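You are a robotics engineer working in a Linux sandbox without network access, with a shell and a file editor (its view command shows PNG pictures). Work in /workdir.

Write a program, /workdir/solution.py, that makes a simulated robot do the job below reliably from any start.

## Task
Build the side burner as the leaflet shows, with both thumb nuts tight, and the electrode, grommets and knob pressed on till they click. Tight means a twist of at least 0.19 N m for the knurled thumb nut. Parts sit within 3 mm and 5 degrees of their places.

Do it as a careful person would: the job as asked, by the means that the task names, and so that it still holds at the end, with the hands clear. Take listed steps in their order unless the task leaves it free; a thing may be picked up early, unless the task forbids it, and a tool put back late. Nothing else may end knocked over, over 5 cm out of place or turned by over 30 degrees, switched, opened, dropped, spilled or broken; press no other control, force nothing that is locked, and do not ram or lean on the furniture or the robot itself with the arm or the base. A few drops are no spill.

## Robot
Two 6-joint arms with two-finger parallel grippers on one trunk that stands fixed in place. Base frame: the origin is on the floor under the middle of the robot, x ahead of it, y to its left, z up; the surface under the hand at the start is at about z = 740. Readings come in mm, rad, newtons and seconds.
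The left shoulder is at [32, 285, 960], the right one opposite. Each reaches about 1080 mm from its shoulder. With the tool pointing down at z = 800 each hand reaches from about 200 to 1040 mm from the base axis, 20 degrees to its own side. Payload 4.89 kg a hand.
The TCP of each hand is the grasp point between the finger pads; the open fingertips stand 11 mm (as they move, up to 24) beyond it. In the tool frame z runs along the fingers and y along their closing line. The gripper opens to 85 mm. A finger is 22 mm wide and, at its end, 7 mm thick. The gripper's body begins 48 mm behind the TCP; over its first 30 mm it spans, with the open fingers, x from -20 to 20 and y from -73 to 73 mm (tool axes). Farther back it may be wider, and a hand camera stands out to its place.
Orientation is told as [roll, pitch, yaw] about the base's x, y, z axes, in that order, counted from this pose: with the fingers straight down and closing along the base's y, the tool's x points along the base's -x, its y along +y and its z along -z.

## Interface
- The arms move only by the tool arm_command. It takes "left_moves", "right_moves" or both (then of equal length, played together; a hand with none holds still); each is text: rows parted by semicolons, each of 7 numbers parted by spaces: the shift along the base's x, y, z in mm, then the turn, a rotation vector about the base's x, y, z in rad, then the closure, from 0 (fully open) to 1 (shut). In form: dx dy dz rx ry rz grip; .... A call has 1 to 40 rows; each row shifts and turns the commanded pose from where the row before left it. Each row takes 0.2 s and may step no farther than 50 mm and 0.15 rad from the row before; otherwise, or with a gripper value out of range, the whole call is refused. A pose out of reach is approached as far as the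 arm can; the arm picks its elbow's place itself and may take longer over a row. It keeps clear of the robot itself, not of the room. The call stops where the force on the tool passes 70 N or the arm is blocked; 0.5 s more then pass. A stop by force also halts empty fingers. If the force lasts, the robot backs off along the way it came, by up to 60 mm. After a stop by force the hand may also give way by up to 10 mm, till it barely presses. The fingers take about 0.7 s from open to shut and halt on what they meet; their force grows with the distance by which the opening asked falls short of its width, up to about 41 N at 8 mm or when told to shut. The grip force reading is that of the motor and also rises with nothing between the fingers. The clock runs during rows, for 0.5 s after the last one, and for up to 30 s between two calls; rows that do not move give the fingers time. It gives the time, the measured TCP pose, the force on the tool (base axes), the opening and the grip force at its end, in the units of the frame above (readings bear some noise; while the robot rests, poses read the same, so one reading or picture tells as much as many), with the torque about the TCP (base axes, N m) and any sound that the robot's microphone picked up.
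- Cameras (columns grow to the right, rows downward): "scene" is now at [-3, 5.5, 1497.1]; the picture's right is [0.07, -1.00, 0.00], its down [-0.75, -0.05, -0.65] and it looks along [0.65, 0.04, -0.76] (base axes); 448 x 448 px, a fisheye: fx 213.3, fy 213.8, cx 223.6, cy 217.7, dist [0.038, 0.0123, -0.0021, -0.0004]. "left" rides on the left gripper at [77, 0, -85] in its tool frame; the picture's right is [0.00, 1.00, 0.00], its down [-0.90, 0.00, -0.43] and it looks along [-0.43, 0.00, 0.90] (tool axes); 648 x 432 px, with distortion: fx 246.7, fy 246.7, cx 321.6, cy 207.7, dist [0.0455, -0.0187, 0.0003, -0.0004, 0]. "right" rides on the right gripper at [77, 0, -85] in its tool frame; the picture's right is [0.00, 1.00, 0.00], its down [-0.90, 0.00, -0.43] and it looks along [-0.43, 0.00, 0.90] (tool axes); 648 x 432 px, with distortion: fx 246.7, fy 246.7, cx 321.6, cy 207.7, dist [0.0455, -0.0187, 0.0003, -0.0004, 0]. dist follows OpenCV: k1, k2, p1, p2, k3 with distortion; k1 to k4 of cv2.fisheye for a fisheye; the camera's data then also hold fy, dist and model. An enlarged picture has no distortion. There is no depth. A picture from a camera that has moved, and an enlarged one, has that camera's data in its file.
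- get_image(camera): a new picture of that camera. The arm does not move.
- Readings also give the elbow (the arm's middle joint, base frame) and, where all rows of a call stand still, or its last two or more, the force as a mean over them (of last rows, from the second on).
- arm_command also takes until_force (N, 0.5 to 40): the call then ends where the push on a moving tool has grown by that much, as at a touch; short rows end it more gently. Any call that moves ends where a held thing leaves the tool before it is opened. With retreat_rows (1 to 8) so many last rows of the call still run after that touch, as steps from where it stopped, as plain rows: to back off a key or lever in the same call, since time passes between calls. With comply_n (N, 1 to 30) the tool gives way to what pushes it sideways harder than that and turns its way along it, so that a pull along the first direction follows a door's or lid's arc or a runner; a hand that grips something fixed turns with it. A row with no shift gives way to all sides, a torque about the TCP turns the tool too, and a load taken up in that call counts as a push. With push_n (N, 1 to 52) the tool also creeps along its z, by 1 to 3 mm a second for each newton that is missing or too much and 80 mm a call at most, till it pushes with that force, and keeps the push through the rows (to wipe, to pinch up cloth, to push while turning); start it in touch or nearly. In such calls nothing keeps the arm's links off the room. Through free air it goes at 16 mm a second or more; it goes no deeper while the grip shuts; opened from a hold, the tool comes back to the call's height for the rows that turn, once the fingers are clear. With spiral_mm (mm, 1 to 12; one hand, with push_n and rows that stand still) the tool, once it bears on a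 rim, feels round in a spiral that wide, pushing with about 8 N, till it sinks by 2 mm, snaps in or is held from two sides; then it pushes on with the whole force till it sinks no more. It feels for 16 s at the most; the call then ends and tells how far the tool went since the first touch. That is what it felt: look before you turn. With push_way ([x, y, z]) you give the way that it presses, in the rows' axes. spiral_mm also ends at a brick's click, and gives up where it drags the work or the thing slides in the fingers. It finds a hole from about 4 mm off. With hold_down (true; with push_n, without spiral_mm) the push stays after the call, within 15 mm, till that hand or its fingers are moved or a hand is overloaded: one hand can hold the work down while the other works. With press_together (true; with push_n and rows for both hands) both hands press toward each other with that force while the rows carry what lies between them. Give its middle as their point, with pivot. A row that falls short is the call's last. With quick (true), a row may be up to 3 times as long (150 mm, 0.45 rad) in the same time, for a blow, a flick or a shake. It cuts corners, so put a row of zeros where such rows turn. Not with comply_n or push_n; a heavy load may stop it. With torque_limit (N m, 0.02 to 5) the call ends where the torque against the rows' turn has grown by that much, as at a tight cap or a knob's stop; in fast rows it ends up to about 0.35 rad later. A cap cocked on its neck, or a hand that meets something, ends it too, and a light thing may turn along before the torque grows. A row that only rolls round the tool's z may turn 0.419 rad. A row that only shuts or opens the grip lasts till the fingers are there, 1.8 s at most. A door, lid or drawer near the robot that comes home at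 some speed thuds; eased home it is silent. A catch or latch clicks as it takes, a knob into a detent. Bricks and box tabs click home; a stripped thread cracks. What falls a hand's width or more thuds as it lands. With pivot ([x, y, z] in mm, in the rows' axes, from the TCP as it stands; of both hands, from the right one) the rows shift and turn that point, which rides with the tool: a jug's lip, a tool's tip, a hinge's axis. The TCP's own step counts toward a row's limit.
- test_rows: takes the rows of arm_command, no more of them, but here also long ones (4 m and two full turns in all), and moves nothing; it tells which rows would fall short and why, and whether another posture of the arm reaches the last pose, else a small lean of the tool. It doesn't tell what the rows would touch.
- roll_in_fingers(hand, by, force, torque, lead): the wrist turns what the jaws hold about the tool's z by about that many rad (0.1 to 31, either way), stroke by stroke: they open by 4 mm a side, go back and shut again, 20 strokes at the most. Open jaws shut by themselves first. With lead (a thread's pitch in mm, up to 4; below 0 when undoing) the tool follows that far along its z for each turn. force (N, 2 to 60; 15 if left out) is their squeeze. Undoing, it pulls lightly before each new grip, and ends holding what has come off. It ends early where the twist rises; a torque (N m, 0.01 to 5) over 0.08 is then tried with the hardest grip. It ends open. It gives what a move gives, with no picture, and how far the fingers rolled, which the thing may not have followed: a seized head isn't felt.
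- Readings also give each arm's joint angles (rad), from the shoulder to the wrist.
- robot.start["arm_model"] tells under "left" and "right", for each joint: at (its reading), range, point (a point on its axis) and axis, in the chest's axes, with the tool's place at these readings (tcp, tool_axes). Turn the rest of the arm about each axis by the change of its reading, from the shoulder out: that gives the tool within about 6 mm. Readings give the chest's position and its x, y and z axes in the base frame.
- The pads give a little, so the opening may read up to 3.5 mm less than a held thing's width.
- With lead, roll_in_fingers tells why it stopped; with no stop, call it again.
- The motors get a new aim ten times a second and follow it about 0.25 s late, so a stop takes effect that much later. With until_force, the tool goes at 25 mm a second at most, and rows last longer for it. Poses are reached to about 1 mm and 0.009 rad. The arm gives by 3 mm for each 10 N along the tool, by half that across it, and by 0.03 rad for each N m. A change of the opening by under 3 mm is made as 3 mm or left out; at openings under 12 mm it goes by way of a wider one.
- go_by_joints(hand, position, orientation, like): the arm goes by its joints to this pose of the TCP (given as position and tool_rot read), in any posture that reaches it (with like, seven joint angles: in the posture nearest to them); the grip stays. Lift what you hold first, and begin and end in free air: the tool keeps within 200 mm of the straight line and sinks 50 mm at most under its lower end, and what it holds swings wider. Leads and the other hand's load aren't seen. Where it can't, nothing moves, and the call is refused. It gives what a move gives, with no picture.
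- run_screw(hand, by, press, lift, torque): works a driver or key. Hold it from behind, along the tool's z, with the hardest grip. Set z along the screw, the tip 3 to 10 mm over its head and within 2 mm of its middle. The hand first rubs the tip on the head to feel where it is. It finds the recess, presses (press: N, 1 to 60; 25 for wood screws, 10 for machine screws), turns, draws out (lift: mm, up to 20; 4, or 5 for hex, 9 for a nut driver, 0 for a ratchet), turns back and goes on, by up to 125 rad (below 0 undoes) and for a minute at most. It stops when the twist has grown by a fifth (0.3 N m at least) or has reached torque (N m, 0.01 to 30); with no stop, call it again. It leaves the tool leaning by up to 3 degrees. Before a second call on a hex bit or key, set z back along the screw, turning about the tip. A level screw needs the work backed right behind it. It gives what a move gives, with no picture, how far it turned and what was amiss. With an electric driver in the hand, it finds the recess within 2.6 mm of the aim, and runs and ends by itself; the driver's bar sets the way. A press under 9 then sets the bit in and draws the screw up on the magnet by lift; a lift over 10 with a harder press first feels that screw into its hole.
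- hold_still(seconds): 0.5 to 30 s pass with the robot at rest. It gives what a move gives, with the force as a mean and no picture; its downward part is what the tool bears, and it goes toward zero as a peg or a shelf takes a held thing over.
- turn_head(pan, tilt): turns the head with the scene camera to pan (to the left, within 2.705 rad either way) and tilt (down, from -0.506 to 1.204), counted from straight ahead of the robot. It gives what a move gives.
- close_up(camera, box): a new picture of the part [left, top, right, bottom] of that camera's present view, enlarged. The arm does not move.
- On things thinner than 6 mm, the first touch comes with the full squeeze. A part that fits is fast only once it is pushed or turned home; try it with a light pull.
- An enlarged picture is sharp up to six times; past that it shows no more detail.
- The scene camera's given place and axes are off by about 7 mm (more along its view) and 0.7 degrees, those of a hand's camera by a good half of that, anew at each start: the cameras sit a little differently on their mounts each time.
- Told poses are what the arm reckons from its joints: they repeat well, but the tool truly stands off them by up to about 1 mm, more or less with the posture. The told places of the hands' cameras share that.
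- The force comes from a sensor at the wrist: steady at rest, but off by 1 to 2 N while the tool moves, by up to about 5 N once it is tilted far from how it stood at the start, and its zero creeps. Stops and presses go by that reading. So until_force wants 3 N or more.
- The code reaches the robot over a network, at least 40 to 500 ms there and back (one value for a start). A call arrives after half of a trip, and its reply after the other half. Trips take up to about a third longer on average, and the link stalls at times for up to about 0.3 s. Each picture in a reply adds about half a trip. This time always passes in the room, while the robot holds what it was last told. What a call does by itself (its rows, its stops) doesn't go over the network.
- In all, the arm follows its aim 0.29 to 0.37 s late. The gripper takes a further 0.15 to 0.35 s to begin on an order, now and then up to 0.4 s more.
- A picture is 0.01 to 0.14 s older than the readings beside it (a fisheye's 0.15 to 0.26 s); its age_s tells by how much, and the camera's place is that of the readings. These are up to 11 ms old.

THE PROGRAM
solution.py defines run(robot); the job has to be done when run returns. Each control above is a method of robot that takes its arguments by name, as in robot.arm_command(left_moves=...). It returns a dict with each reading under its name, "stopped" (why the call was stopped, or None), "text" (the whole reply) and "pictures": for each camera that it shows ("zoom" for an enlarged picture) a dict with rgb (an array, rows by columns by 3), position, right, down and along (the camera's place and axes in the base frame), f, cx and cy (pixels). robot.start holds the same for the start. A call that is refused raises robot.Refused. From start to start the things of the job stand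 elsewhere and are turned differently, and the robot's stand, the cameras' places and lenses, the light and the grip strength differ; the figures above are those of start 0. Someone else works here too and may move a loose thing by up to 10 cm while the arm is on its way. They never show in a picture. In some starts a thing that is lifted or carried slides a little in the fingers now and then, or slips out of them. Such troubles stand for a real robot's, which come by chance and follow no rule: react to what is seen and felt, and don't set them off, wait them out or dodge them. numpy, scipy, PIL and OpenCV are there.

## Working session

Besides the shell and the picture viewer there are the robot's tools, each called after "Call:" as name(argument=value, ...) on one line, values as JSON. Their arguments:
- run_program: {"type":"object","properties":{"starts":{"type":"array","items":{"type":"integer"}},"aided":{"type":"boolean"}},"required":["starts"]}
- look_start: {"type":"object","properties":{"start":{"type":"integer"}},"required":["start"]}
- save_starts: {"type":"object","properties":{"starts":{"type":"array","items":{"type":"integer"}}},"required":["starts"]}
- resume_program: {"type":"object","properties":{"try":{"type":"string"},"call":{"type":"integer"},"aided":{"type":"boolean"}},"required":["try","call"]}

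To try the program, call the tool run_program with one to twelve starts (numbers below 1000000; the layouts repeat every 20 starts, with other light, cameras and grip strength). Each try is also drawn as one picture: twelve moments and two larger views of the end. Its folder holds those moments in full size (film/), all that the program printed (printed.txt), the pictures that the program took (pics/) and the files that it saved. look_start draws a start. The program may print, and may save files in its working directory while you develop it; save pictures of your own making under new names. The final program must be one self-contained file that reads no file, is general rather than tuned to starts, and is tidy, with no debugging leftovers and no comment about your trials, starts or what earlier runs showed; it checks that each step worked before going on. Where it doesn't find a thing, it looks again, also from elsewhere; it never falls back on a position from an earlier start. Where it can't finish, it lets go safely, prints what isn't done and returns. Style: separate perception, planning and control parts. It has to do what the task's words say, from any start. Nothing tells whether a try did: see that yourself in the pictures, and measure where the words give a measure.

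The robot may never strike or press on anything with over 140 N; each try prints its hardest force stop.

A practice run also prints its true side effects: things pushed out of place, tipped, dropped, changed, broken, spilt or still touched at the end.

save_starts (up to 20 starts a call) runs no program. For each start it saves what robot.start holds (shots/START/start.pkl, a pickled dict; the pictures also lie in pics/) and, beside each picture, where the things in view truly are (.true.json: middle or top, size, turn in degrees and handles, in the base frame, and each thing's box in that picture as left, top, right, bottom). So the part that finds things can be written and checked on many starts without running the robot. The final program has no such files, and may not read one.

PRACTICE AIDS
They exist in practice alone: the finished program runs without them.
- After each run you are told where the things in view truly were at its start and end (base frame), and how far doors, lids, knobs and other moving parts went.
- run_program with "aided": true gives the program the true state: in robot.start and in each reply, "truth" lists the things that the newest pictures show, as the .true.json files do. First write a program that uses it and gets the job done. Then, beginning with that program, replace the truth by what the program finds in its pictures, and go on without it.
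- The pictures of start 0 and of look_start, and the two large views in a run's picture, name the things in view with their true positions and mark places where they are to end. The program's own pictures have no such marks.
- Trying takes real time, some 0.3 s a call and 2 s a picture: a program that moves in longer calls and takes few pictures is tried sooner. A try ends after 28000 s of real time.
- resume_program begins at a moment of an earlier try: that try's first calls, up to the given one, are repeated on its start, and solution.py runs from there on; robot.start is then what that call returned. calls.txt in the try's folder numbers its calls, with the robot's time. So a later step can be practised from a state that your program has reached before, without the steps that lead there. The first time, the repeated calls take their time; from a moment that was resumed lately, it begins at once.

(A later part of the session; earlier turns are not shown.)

```bash
cd /workdir/dev; ls; wc -l src/*.py; cat src/80_job.py
```

```text
C.py
S.py
ba1.py
base.out
build.py
c1.py
c2.py
c2b.py
c3.py
c4.py
c5.py
c6.py
cam.py
cases
dbg.py
e1.py
e2.py
e3.py
e4.py
e5.py
e6.py
e7.py
e8.py
e9.py
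ed.py
f2.py
fitshape.py
inj.py
k1.py
lg
mkcases.py
mont.py
new.out
ov.py
r2.py
r3.py
rect.py
rg
sh.py
sh2.py
src
src_bak1
src_bak2
src_bak3
t1.py
t10.py
t11.py
t12.py
t13.py
t2.py
t3.py
t4.py
t5.py
t6.py
t7.py
t8.py
t9.py
u1.py
u10.py
u2.py
u3.py
u4.py
u5.py
u6.py
u7.py
u8.py
u9.py
v1.out
v1.py
v2.py
v3.py
v4.py
w1.py
w2.py
x1.py
x2.py
xl2.py
xlib.py
   123 src/00_base.py
   229 src/10_shapes.py
   160 src/15_kinds.py
   309 src/20_view.py
   478 src/30_find.py
    84 src/50_arm.py
   373 src/60_plan.py
   155 src/70_hand.py
   351 src/80_job.py
  2262 total


# ======================================================================================
# The job
# ======================================================================================

SPARE_TRANSFERS = 14                          # for each step
PRESSES = (12.0, 18.0, 23.0, 28.0, 34.0)      # a push fit gets these forces in turn, till it clicks
NUT_TORQUE = 0.3                              # N m


class Builder:
    """Does the leaflet's steps in their order, with one hand at a time while the other one is parked."""

    def __init__(self, robot):
        self.hands = [Hand(robot, side) for side in ("left", "right")]
        self.scene = None
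        self.surveys = 0
        self.in_doubt = False   # whether things may lie elsewhere than the scene says

    # ---- Moving about

    def park(self, hand):
        if not hand.parked:
            route = self.scene and Room(self.scene.around()).route(hand.arm, hand.pose, hand.parking, hand.blocks)
            hand.go(*(route or [hand.pose.shifted(UP * max(0, 950 - hand.pose.p[2])), hand.parking]))
            hand.parked = True

    def call_on(self, hand):
        """Leaves the table to this hand."""
        for other in self.hands:
            if other is not hand:
                self.park(other)

    def travel(self, hand, target):
        self.call_on(hand)
        route = Room(self.scene.around()).route(hand.arm, hand.pose, target, hand.blocks)
        if route is None:
            hand.failed_at.append(target)
            raise Trouble(f"the {hand.side} hand has no way to its next place")
        hand.go(*route)

    # ---- Looking about

    def tour(self, hand, poses):
        """Pictures from poses high over the table."""
        self.call_on(hand)
        hand.asked_opening, views = FULL_OPENING, []
        for pose in filter(None, map(hand.arm.within_reach, poses)):
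            route = Room(self.scene.around()).route(hand.arm, hand.pose, pose, hand.blocks) if self.scene else [pose]
            if route:
                hand.go(*route)
                views.append(hand.look())
        return views

    def find_pan(self, views):
        """The bare pan's rough pose from these views, or else from new ones."""
        more = (view for hand in self.hands for view in self.tour(hand, survey_poses(hand.arm)))
        pan = next(filter(None, map(spot_pan, itertools.chain(views, more))), None)
        if pan is None:
            raise Trouble("the pan isn't to be seen")
        return pan

    def calibrate(self, hand, pan):
        """Finds how the hand's camera sits on its mount. Gives the pan's pose and the views."""
        for _ in range(3):
            views = self.tour(hand, calibration_poses(hand.arm, pan))
            mount, fitted, fits = calibrate(views, pan)
            dbg('calibrated', hand.side, mount.p, turn_of(mount.R), fitted.p, fitted.yaw, np.array(fits) * 10)  #D
            if len(fits) > 4 and min(fits) > 0.15:
                hand.mount = mount
                return fitted, views
            pan = self.find_pan(views[::-1])
        raise Trouble(f"the {hand.side} camera doesn't show the pan well")

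    def prepare(self):
        """Calibrates the cameras on the pan and finds all things."""
        pan, close, wide = self.find_pan([hand.first_view for hand in self.hands]), [], []
        for hand in self.hands:
            pan, of_pan = self.calibrate(hand, pan)
            of_table = self.tour(hand, survey_poses(hand.arm))
            hand.table_tint = table_tint_in(of_table)
            for view in of_pan + of_table:
                view.table_tint = hand.table_tint
            close, wide = close + of_pan, wide + of_table
        self.scene = Scene(pan)
        self.scene.others.append(find_leaflet(wide, pan))
        self.scene.table = take_stock(self.scene, close + wide)
        find_things(self.scene, self.scene.table)
        dbg_scene(self.scene)  #D

    def survey(self):
        """Looks over the table anew, for the things that aren't where they were."""
        views = []
        for hand in sorted(self.hands, key=lambda hand: hand.parked):
            poses = pan_poses(hand.arm, self.scene.pan.pose, self.surveys) + survey_poses(hand.arm, self.surveys)
            views += self.tour(hand, poses)
        self.surveys, self.in_doubt = self.surveys + 1, False
        table, mistaken = take_stock(self.scene, views), []
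        for _ in range(4):
            wrong = [thing for thing in find_things(self.scene, table, mistaken) if not self.study(thing)]
            mistaken += wrong
            if not wrong:
                break
        dbg_scene(self.scene)  #D

    def hand_near(self, thing):
        return min(self.hands, key=lambda hand: norm(thing.middle - hand.arm.hub) + 100 * hand.parked)

    def close_views(self, hand, thing, border):
        """Enlarged pictures of the thing, from two directions."""
        hand.asked_opening = FULL_OPENING
        for pose in viewpoints(hand, thing, self.scene.around(thing), 2):
            self.travel(hand, pose)
            yield hand.look(thing.skin, border)

    def study(self, thing, hand=None):
        """Looks closely at a loose part, if need be also around it, to update its pose. Tells whether it is there."""
        hand = hand or self.hand_near(thing)

        def found_within(span):
            views = list(self.close_views(hand, thing, span + 4))
            found = examine(thing, views, self.scene, span) if views else None
            dbg_thing('studied', hand, thing, found)  #D
            thing.pose = found.pose if found else thing.pose
            return bool(found)

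        there = found_within(10) or (found_within(40) and found_within(10))
        if not there:
            self.scene.others.remove(thing)
        return there

    # ---- Handling

    def consider(self, thing, plan):
        """The transfer that plan gives for the thing, once the hand that is to make it has looked at it closely."""
        hand = self.hand_near(thing)
        for _ in self.hands:
            if not self.study(thing, hand):
                self.in_doubt = True
                raise Trouble(f"the {thing.kind.name} isn't where it was seen")
            transfer = plan(self.hands, self.scene, thing)
            if transfer is None or transfer.hand is hand:
                break
            hand = transfer.hand
        return transfer

    def choose(self, step):
        """The next transfer that brings a part nearer to one of the step's free seats, or makes room for that."""
        scene, kind = self.scene, step[0].kind
        if self.in_doubt or not scene.loose(kind):
            self.survey()
        pairs = sorted((min(((norm(thing.pose.p - scene.pan.pose(seat.pose.p)), thing, seat)
                             for seat in scene.free(step)), key=lambda pair: pair[0]) for thing in scene.loose(kind)),
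                       key=lambda pair: pair[0])
        for _, thing, seat in pairs:
            plans = [(thing, functools.partial(plan_step, seat=seat))]
            plans += [(neighbour, plan_aside) for neighbour in neighbours(thing, scene)]
            transfer = next(filter(None, itertools.starmap(self.consider, plans)), None)
            if transfer:
                return transfer
        self.in_doubt = True
        raise Trouble(f"no {kind.name} is to be seen within reach")

    def take(self, transfer):
        """Grips the part."""
        hand, thing, handle = transfer.hand, transfer.thing, transfer.handle
        back = run_up(thing.pose @ transfer.hold)
        hand.asked_opening = handle.opening
        self.travel(hand, (thing.pose @ transfer.hold).shifted(back))
        shift = confirm(thing, hand.look(thing.skin), self.scene.around(thing))
        if shift is None:
            hand.failed_at.append(hand.pose)
            raise Trouble(f"the {thing.kind.name} has moved")
        thing.pose = thing.pose.shifted(shift)
        grasp = thing.pose @ transfer.hold
        if hand.feel(grasp.shifted(0.5 * back), grasp, 20.0):
            hand.failed_at.append(grasp)
            raise Trouble(f"the fingers met something on their way to the {thing.kind.name}")
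        hand.set_opening(max(0.0, handle.width - handle.give - thing.kind.squeeze))
        dbg_hand('gripped', hand, grasp)  #D
        if not hand.grips() or hand.opening > handle.width + 4:
            hand.failed_at.append(grasp)
            raise Trouble(f"the fingers didn't get the {thing.kind.name}")
        self.scene.others.remove(thing)
        hand.kind, hand.hold, hand.snapped = thing.kind, transfer.hold, False

    def check_hold(self, hand):
        """Looks at how the part sits in the fingers."""
        if hand.grips():
            view = hand.look(hand.held.skin, 8)
            seen = held_pose(hand.held, view, self.scene.around())
            dbg_thing('held', hand, hand.held, seen and Thing(hand.kind, seen))  #D
            if seen:
                hand.hold = seen.inverse() @ view.tool
        if not hand.grips():
            raise Trouble(f"the {hand.kind.name} has left the fingers")

    def carry(self, hand, goal, target):
        """Carries the part over its target and looks at both. Gives the tool's pose at which the part is there."""
        scene = self.scene
        hand.go(hand.pose.shifted(UP * LIFT), speed=100)
        self.travel(hand, (target @ hand.hold).shifted(UP * goal.rise))
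        self.check_hold(hand)
        if goal.seat:
            views = hand.look(), hand.look(target(hand.kind.shape.skin), 35)
            pan = track_pan(scene, *views, [hand.held, *scene.others])
            if pan is None:
                self.in_doubt = True
                raise Trouble("the pan isn't where it was")
            target = pan @ scene.pan.pose.inverse() @ target
            scene.pan.pose = pan
        return target @ hand.hold

    def insert(self, hand, seat, home):
        """Lowers the held part till it has entered its seat. Tells whether it has."""
        def gap():
            return hand.measured.p[2] - home.p[2]

        home = dbg_disturb(home)  #D
        touched = hand.feel(home.shifted(UP * (seat.depth + 3)), home.shifted(UP * -7))
        dbg_hand('touched', hand, home)  #D
        if not touched or not hand.grips() or gap() > seat.depth + 4:
            return False
        if seat.fixing == "rest" and 1 < gap() < seat.depth - 2.5:
            hand.push(8.0)
            hand.push(2.0)
            dbg_hand('pushed', hand, home)  #D
        if gap() > seat.free_gap:
            hand.push(10.0, spiral_mm=3.5)
            dbg_hand('spiral', hand, home)  #D
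            hand.push(2.0)
            dbg_hand('eased', hand, home)  #D
        if hand.popped:
            raise Trouble("a push fit has come loose")
        return gap() <= seat.free_gap

    def fix(self, hand, seat):
        """Screws or presses home a part that has entered its seat. Tells whether it is then as fast as it should be."""
        if seat.fixing == "screw":
            hand.kind = None
            return any(hand.screw(STUD_PITCH, NUT_TORQUE) for _ in range(5))
        if seat.fixing == "press":
            for force in PRESSES:
                if not hand.snapped:
                    hand.push(force)
            hand.push(2.0)
            hand.snapped = hand.snapped or hand.tug()
            return hand.snapped
        return True

    def put(self, transfer):
        """Brings the held part into its seat."""
        hand, scene, seat = transfer.hand, self.scene, transfer.goal.seat
        in_pan = scene.pan.pose.inverse() @ transfer.target
        fixed = scene.has_entered(transfer.thing, seat) and self.fix(hand, seat)
        for _ in range(3):
            if hand.kind and not fixed:
                home = self.carry(hand, transfer.goal, scene.pan.pose @ in_pan)
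                fixed = self.insert(hand, seat, home) and self.fix(hand, seat)
        if hand.kind and not fixed:
            hand.failed_at.append(hand.pose)
            raise Trouble(f"the {seat.kind.name} doesn't go in")
        hand.let_go(max(transfer.handle.opening, hand.opening))
        part = Thing(seat.kind, scene.pan.pose @ in_pan)
        scene.others.append(part)
        views = itertools.chain([hand.look(part.skin, 10)], self.close_views(hand, part, 10))
        dbg_thing('built', hand, part, part)  #D
        fixed, hand.snapped = fixed and (hand.snapped or seat.fixing != "press"), False
        if not fixed or not any(sits(part, view, scene.around(part)) for view in views):
            raise Trouble(f"the {seat.kind.name} doesn't sit as it should")
        scene.others.remove(part)
        scene.filled.append(seat)

    def set_down(self, hand, home):
        """Lowers the held part till it rests, which it should with the tool at home, and lets go of it."""
        hand.feel(home.shifted(UP * 3), home.shifted(UP * -8))
        dbg_hand('set down', hand, home)  #D
        part = hand.held
        hand.let_go(hand.opening + 12)
        self.scene.others.append(part)

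    def recover(self, transfer):
        """Frees the hand after a trouble: a held part goes back to where it came from, or else straight down."""
        hand, origin = transfer.hand, transfer.thing.pose
        with contextlib.suppress(Trouble):
            if hand.kind and hand.grips():
                self.set_down(hand, self.carry(hand, Goal({origin: 0.0}), origin))
        if hand.kind:
            self.in_doubt, self.scene.lost = True, hand.held
        with contextlib.suppress(Trouble):
            if hand.kind and hand.grips():
                floor = hand.pose.shifted(UP * (TABLE_Z - 5 - hand.held.skin[:, 2].min()))
                hand.feel(floor.shifted(UP * 10), floor)
        with contextlib.suppress(Trouble):
            if hand.kind or hand.pose.p[2] < (origin @ transfer.hold).p[2] + LIFT:
                hand.let_go(min(FULL_OPENING, max(transfer.handle.opening, hand.opening + 5)))

    def advance(self, step):
        """Makes one transfer for the step."""
        transfer = None
        try:
            dbg_checkpoint(self)  #D
            transfer = self.choose(step)
            dbg_transfer(transfer)  #D
            self.take(transfer)
            if transfer.goal.seat:
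                self.put(transfer)
            else:
                self.set_down(transfer.hand, self.carry(transfer.hand, transfer.goal, transfer.target))
        except Trouble as trouble:
            print(f"Trying anew, as {trouble}.")  #F
            dbg('TROUBLE', trouble)  #D
            if transfer:
                self.recover(transfer)
        if any(hand.popped for hand in self.hands):
            self.scene.reopen()
            for hand in self.hands:
                hand.popped = False

    def complete(self, step):
        """Works at the step till its seats are filled or an earlier one has come undone."""
        for hand in self.hands:
            hand.failed_at.clear()
        for _ in range(SPARE_TRANSFERS + 2 * len(step)):
            self.advance(step)
            if self.scene.next_step is not step:
                return
        raise Trouble(f"the {step[0].kind.name} can't be built in")

    def build(self):
        """Gives the seats that are left without their part."""
        try:
            self.prepare()
            for _ in range(3 * len(STEPS)):
                if self.scene.next_step:
                    self.complete(self.scene.next_step)
        except Trouble as trouble:
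            print(f"Giving up, as {trouble}.")
        for hand in self.hands:
            with contextlib.suppress(Trouble):
                self.park(hand)
        return self.scene.free(SEATS) if self.scene else SEATS


def run(robot):
    builder = Builder(robot)  #F
    builder = dbg_builder(robot)  #D
    left = builder.build()
    print("Not done: " + ", ".join(seat.kind.name for seat in left) if left else "The burner is built.")
    dbg_end()  #D
```

```bash
cd /workdir/dev; cat src/70_hand.py
```

```text
# ======================================================================================
# Control
# ======================================================================================

TOUCH = 5.0   # the force that counts as a touch


class Trouble(Exception):
    """Something didn't go as planned; the step is tried anew."""


class Hand:
    """One arm with its gripper and camera. Its pose is kept in the frame of its camera's told places."""

    def __init__(self, robot, side):
        start = robot.start
        self.robot, self.side, self.reply = robot, side, start
        self.arm = Arm(start["arm_model"][side], Pose(start["chest position"], np.array(start["chest axes"]).T))
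        self.lens, self.mount, self.table_tint = start["pictures"][side], Pose(), None
        self.first_view = View(self.lens, self.opening, self.mount, None)
        self.pose, self.asked_opening = self.first_view.tool, FULL_OPENING
        self.offset = self.pose.p - self.reading("position")
        self.parking, self.parked = Pose((400, self.arm.side * 540, 1020), tool_axes(0)), False
        self.kind = self.hold = None   # of the part in the fingers; hold is the tool's pose in that part's frame
        self.snapped = False           # whether the part that it works on was heard to click home
        self.popped = False            # whether some other push fit was heard to come loose
        self.failed_at = []            # poses that the planner is to shun

    # ---- Readings

    def reading(self, name):
        return np.array(self.reply[f"{self.side}_{name}"], float)

    @property
    def opening(self):
        return float(self.reading("gripper_width"))

    @property
    def measured(self):
        axes = Rotation.from_euler("xyz", self.reading("tool_rot")).as_matrix() @ TOOL_DOWN
        return Pose(self.reading("position") + self.offset, axes)

    @property
    def held(self):
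        return Thing(self.kind, self.measured @ self.hold.inverse())

    @property
    def blocks(self):
        load = load_blocks(self.kind, self.hold) if self.kind else []
        return hand_blocks(*sorted((self.opening, self.asked_opening), reverse=True)) + load

    def grips(self):
        """Whether something keeps the fingers from closing as far as they were asked to."""
        return self.opening > self.asked_opening + 1.2

    # ---- Orders

    def order(self, control, **arguments):
        try:
            reply = getattr(self.robot, control)(**arguments)
        except self.robot.Refused as refusal:
            self.pose = self.measured
            raise Trouble(f"the robot refused an order: {refusal}") from refusal
        for sound in re.findall(r"snap|pop", "".join(re.findall(r"heard:.*", reply["text"]))):
            self.popped = self.popped or (sound == "pop" and not self.snapped)
            self.snapped = sound == "snap"
        return reply

    def follow(self, poses, **options):
        """Moves through the poses, one row each. Tells why it stopped, or None."""
        closure = min(1.0, max(0.0, 1 - self.asked_opening / FULL_OPENING))
        self.parked = False
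        for first in range(0, len(poses), 40):
            rows = []
            for pose in poses[first:first + 40]:
                step = (*(pose.p - self.pose.p), *turn_of(pose.R @ self.pose.R.T), closure)
                rows.append(" ".join(f"{x:.5f}" for x in step))
                self.pose = pose
            self.reply = self.order("arm_command", **{f"{self.side}_moves": ";".join(rows)}, **options)
            short = "out of reach" in self.reply["text"]
            if short or self.reply["stopped"] or "push_n" in options:
                self.pose = self.measured
            if short:
                self.failed_at.append(poses[-1])
                raise Trouble(f"the {self.side} hand fell short of a pose")
            if self.reply["stopped"]:
                return self.reply["stopped"]
        return None

    def go(self, *targets, speed=None):
        """A move through free air, gentler with a part in the fingers; it ends with the arm at rest."""
        step = 0.2 * (speed or (120.0 if self.kind else 200.0))
        poses = [pose for start, end in zip((self.pose, *targets), targets) for pose in self.arm.path(start, end, step)]
        stop = self.follow(poses + poses[-1:] * 2)
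        if stop:
            raise Trouble(f"the {self.side} hand was stopped ({stop})")

    def feel(self, near, end, speed=8.0):
        """Goes by way of near to end, the last stretch at speed, till it touches something. Tells whether it did."""
        poses = self.arm.path(self.pose, near, 5.0, 0.05) + self.arm.path(near, end, speed * 0.2, 0.05)
        return self.follow(poses, until_force=TOUCH) is not None

    def push(self, force, **options):
        """Pushes straight down with this force, which stays till the next order."""
        self.follow([self.pose] * 5, push_n=force, push_way=[0.0, 0.0, -1.0], **options)

    def tug(self):
        """Pulls lightly at what the fingers hold. Tells whether it is fast."""
        fast = self.feel(self.pose.shifted(UP), self.pose.shifted(UP * 6), 5.0)
        if fast:
            self.push(2.0)
        return fast

    def screw(self, pitch, torque):
        """Turns what the fingers hold for some strokes. Tells whether it has come tight."""
        self.reply = self.order("roll_in_fingers", hand=self.side, by=31.0, lead=pitch, torque=torque)
        self.pose, self.asked_opening = self.measured, self.opening
        return "rose to the torque" in self.reply["text"]

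    def set_opening(self, opening):
        self.asked_opening = opening
        self.follow([self.pose])

    def let_go(self, opening):
        """Opens the fingers and draws them back."""
        self.kind = self.hold = None
        self.set_opening(opening)
        back = self.pose.shifted(run_up(self.pose))
        self.go(self.arm.within_reach(back) or back, speed=100)

    # ---- Pictures

    def camera_at(self, tool, opening):
        return Camera(self.lens, tool, opening, self.mount)

    def look(self, points=None, border=4.0):
        """A picture; with points, an enlarged one of them."""
        if points is None:
            picture = self.order("get_image", camera=self.side)["pictures"][self.side]
        else:
            camera = self.camera_at(self.pose, self.opening)
            pixels = camera.project(points)
            pad = border / float(camera.pixel_size(np.mean(points, 0)))
            low, high = pixels.min(0) - pad, pixels.max(0) + pad
            half = camera.size / 2 * np.clip(((high - low) / camera.size).max(), 1 / 6, 1)
            middle = np.clip((low + high) / 2, half, camera.size - half)
            box = [int(round(x)) for x in (*(middle - half), *(middle + half))]
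            picture = self.order("close_up", camera=self.side, box=box)["pictures"]["zoom"]
        view = View(picture, self.opening, self.mount, self.table_tint)
        dbg_view(self, picture)  #D
        self.pose = view.tool
        self.offset = (self.offset + self.pose.p - self.reading("position")) / 2
        return view
```

```bash
cd /workdir/dev; cat src/00_base.py src/15_kinds.py
```

```text
"""Builds the side burner as its leaflet shows.

Lengths are in mm, angles in rad, forces in N, all in the robot's base frame unless said otherwise.
The file has four parts: the things' shapes, perception, planning and control; the job comes last.
"""
import contextlib
import functools
import itertools
import math
import re
from dataclasses import dataclass, replace

import cv2
import numpy as np
from scipy.spatial.distance import cdist
from scipy.spatial.transform import Rotation

# ======================================================================================
# Geometry
# ======================================================================================

EX, EY, UP = np.eye(3)
TOOL_DOWN = np.diag([-1.0, 1.0, -1.0])


def vec(*values):
    return np.array(values, float)


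def norm(v):
    return float(np.linalg.norm(v))


def unit(v):
    v = np.asarray(v, float)
    return v / np.maximum(np.linalg.norm(v, axis=-1, keepdims=True), 1e-12)


def turn(rotvec):
    return cv2.Rodrigues(np.asarray(rotvec, float))[0]


def turn_of(matrix):
    return Rotation.from_matrix(matrix).as_rotvec()


def spin(angle):
    return turn(UP * angle)


def heading(angle):
    return vec(math.cos(angle), math.sin(angle), 0)


def bearing(v):
    return math.atan2(v[1], v[0])


def all_round(count):
    return np.arange(count) * 2 * math.pi / count


def wrap(angle, period=2 * math.pi):
    return (angle + period / 2) % period - period / 2


def swing(a, b):
    """The rotation vector that takes the unit vector a to b by the shortest way."""
    axis = np.cross(a, b)
    if norm(axis) < 1e-9:
        return np.zeros(3) if a @ b > 0 else math.pi * unit(np.cross(a, EX + 0.1 * EY))
    return unit(axis) * math.atan2(norm(axis), a @ b)


class Pose:
    """A rigid transform: the place p and the axes R of a frame."""

    def __init__(self, p=(0, 0, 0), R=None):
        self.p = np.array(p, float)
        self.R = np.eye(3) if R is None else np.array(R, float)

    def __call__(self, points):
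        return np.asarray(points, float) @ self.R.T + self.p

    def __matmul__(self, other):
        return Pose(self(other.p), self.R @ other.R)

    def local(self, points):
        return (np.asarray(points, float) - self.p) @ self.R

    def inverse(self):
        return Pose(-self.p @ self.R, self.R.T)

    def shifted(self, shift):
        return Pose(self.p + shift, self.R)

    def nudged(self, twist, pivot=(0, 0, 0)):
        """Shifted by twist[:3] and turned by twist[3:] about the pivot, a point of its own frame."""
        R = turn(twist[3:]) @ self.R
        return Pose(self(pivot) + twist[:3] - R @ pivot, R)

    @property
    def axis(self):
        return self.R[:, 2]

    @property
    def yaw(self):
        return bearing(self.R[:, 0])

    @property
    def tilt(self):
        return math.acos(np.clip(self.R[2, 2], -1, 1))


def tool_axes(yaw, lean=(0, 0, 0)):
    """The tool's axes: fingers down, turned by yaw, then leant by a level rotation vector."""
    return turn(lean) @ spin(yaw) @ TOOL_DOWN


def yaw_and_lean(R):
    lean = swing(-UP, R[:, 2])
    return bearing((turn(-lean) @ R @ TOOL_DOWN)[:, 0]), lean



@dataclass(frozen=True, eq=False)
class Handle:
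    """Where a thing can be gripped: across the y of frame, between two heights of that frame."""
    frame: Pose
    width: float
    low: float
    high: float
    length: float = 3.0   # of the patch that a pad can touch, along the frame's x
    cost: float = 0.0
    slack: float = 10.0   # by how much the fingers open wider than the width
    give: float = 0.0     # by how much the width may shrink as the thing turns between the closing fingers

    @property
    def opening(self):
        return max(self.width + self.slack, 15.0)


def round_handles(width, low, high, rib_cost=0.0):
    """Handles all round a turned part; rib_cost is for those that put a pad on a rib on its x axis."""
    return tuple(Handle(Pose(R=spin(angle)), width, low, high, cost=rib_cost * (abs(math.sin(angle)) > 0.8))
                 for angle in all_round(24))


def flat_handles(places, width, low, high):
    """Handles on straight walls; places holds each one's direction, distance from the origin and cost."""
    return tuple(Handle(Pose(distance * heading(angle), spin(angle + flip)), width, low, high, 16.0, cost)
                 for angle, distance, cost in places for flip in (0, math.pi))


@dataclass(frozen=True, eq=False)
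class Kind:
    """A kind of thing: what it looks like, how many there are and where it can be gripped."""
    name: str
    shape: Shape
    colour: str             # None: it has no colour to go by
    count: int = 1
    sameness: int = 0       # in how many turns about its axis it looks the same; 0: round
    rests: tuple = (0.0,)   # the tilts at which it may come to rest on a level top
    leans: tuple = ()       # tilts that stand for all those at which it may lean on something
    shiny: bool = False     # shows its colour only on top
    handles: tuple = ()
    squeeze: float = 12.0   # by how much the opening asked falls short of its width

    def middle(self):
        return (self.shape.skin.min(0) + self.shape.skin.max(0)) / 2

    def radius(self):
        return float(np.linalg.norm(self.shape.skin - self.middle, axis=1).max())


TUMBLING = dict(rests=(0.0, math.pi / 2, math.pi), leans=(0.5, 1.0, 2.1, 2.6))
TIPPING = (0.22, 0.44, 0.66)
PAN_KIND = Kind("pan", PAN, "pale", sameness=1)
BOARD_KIND = Kind("parts board", BOARD, "wood", sameness=1)
LEAFLET_KIND = Kind("leaflet", LEAFLET, "pale", sameness=1)
BASE_KIND = Kind("burner base", BASE, "pale", sameness=2, rests=(0.0, math.pi), leans=(*TIPPING, 1.57, 2.7),
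                 handles=round_handles(54, 6, 22))
NUT_KIND = Kind("thumb nut", NUT, "pale", 2, shiny=True, handles=round_handles(24.5, 4, 14.5), **TUMBLING)
ELECTRODE_KIND = Kind("electrode", ELECTRODE, "pale", handles=round_handles(12, 9, 31.5), **TUMBLING)
GROMMET_KIND = Kind("grommet", GROMMET, "red", 4, handles=round_handles(18, 7, 19), squeeze=8.0, **TUMBLING)
RING_KIND = Kind("flame ring", RING, "brass", handles=round_handles(57, 6, 18), **TUMBLING)
CAP_KIND = Kind("burner cap", CAP, "dark", handles=round_handles(58, 6, 13), **TUMBLING)
SUPPORT_KIND = Kind("pan support", SUPPORT, "dark", sameness=4, leans=TIPPING,
                    handles=flat_handles([(math.pi / 4 + k * math.pi / 2, 32, 0) for k in range(4)], 6, 44, 55))
GUARD_KIND = Kind("wind guard", GUARD, None, 2, sameness=1, leans=(*TIPPING, 0.9),
                  handles=flat_handles([(angle, distance, cost) for angle in (0, math.pi / 2) for distance, cost
                                        in ((28, 0), (45, 1), (65, 3), (88, 9))], 1.5, 33, 55))
KNOB_KIND = Kind("knob", KNOB, "dark", handles=round_handles(38, 5, 24, rib_cost=4.0), **TUMBLING)
PART_KINDS = (BASE_KIND, NUT_KIND, ELECTRODE_KIND, GROMMET_KIND, RING_KIND, CAP_KIND, SUPPORT_KIND, GUARD_KIND,
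              KNOB_KIND)


@dataclass(eq=False)
class Thing:
    kind: Kind
    pose: Pose
    score: float = 1.0

    @property
    def middle(self):
        return self.pose(self.kind.middle)

    @property
    def skin(self):
        return self.pose(self.kind.shape.skin)


@dataclass(frozen=True, eq=False)
class Seat:
    """A part's place in the pan's frame."""
    kind: Kind
    pose: Pose
    depth: float        # how far above that place the part first meets what it goes on
    floor: float        # the height, in the part's frame, that the fingers have to keep above
    fixing: str = "rest"
    turns: int = 24     # in how many turns about its axis it may go in
    free_gap: float = 2.5   # a touch higher above that place than this means that the part hasn't found its way in


STEPS = [
    [Seat(BASE_KIND, Pose(), STUD_HEIGHT, 6.0, turns=2)],
    [Seat(NUT_KIND, Pose(stud + UP * 4), STUD_HEIGHT - 4, 3.0, "screw", free_gap=8.3) for stud in STUDS],
    [Seat(ELECTRODE_KIND, Pose(ELECTRODE_HOLE - UP * 9), 9.0, 11.0, "press", free_gap=4.0)],
    [Seat(GROMMET_KIND, Pose(hole - UP * 7), 7.0, 9.0, "press", free_gap=3.5) for hole in GROMMET_HOLES],
    [Seat(RING_KIND, Pose(UP * 16), 6.0, 7.0)],
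    [Seat(CAP_KIND, Pose(UP * 28), 6.0, 7.0)],
    [Seat(SUPPORT_KIND, Pose(UP * 4.5), 7.5, 40.0, turns=4, free_gap=4.0)],
    [Seat(GUARD_KIND, Pose(GUARD_CORNER * (side, 1, 1), spin(angle)), 12.0, 30.0, turns=1)
     for side, angle in ((1, math.pi), (-1, -math.pi / 2))],
    [Seat(KNOB_KIND, Pose(STEM + UP * 3), 14.0, 6.0, "press", turns=1, free_gap=5.0)],
]
SEATS = [seat for step in STEPS for seat in step]


class Scene:
    """What is known of the things on the table."""

    def __init__(self, pan):
        self.pan = Thing(PAN_KIND, pan)
        self.others = []    # the leaflet, the board and the loose parts
        self.filled = []    # the seats that have their part
        self.lost = None    # the last part that left the fingers, where it was then
        self.table = None   # the map of the table as it was at first

    @property
    def built(self):
        return [Thing(seat.kind, self.pan.pose @ seat.pose) for seat in self.filled]

    @property
    def next_step(self):
        return next(filter(self.free, STEPS), None)

    def around(self, thing=None):
        """All things but this one."""
        return [other for other in (self.pan, *self.built, *self.others) if other is not thing]

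    def loose(self, kind):
        return [thing for thing in self.others if thing.kind is kind]

    def free(self, seats):
        return [seat for seat in seats if seat not in self.filled]

    def has_entered(self, thing, seat):
        """Whether the thing stands in the seat, and may be partly or wholly fixed there."""
        x, y, z = (self.pan.pose @ seat.pose).local(thing.pose.p)
        return seat.fixing != "rest" and math.hypot(x, y) < 2.5 and z < seat.free_gap and thing.pose.tilt < 0.15

    def reopen(self):
        """Counts the push fits as loose again, and the support that stands in them."""
        for seat, part in zip(list(self.filled), self.built):
            if seat.fixing == "press" or seat.kind is SUPPORT_KIND:
                self.filled.remove(seat)
                self.others.append(part)

    def missing(self, kind):
        return max(0, kind.count - len(self.loose(kind)) - sum(seat.kind is kind for seat in self.filled))
```

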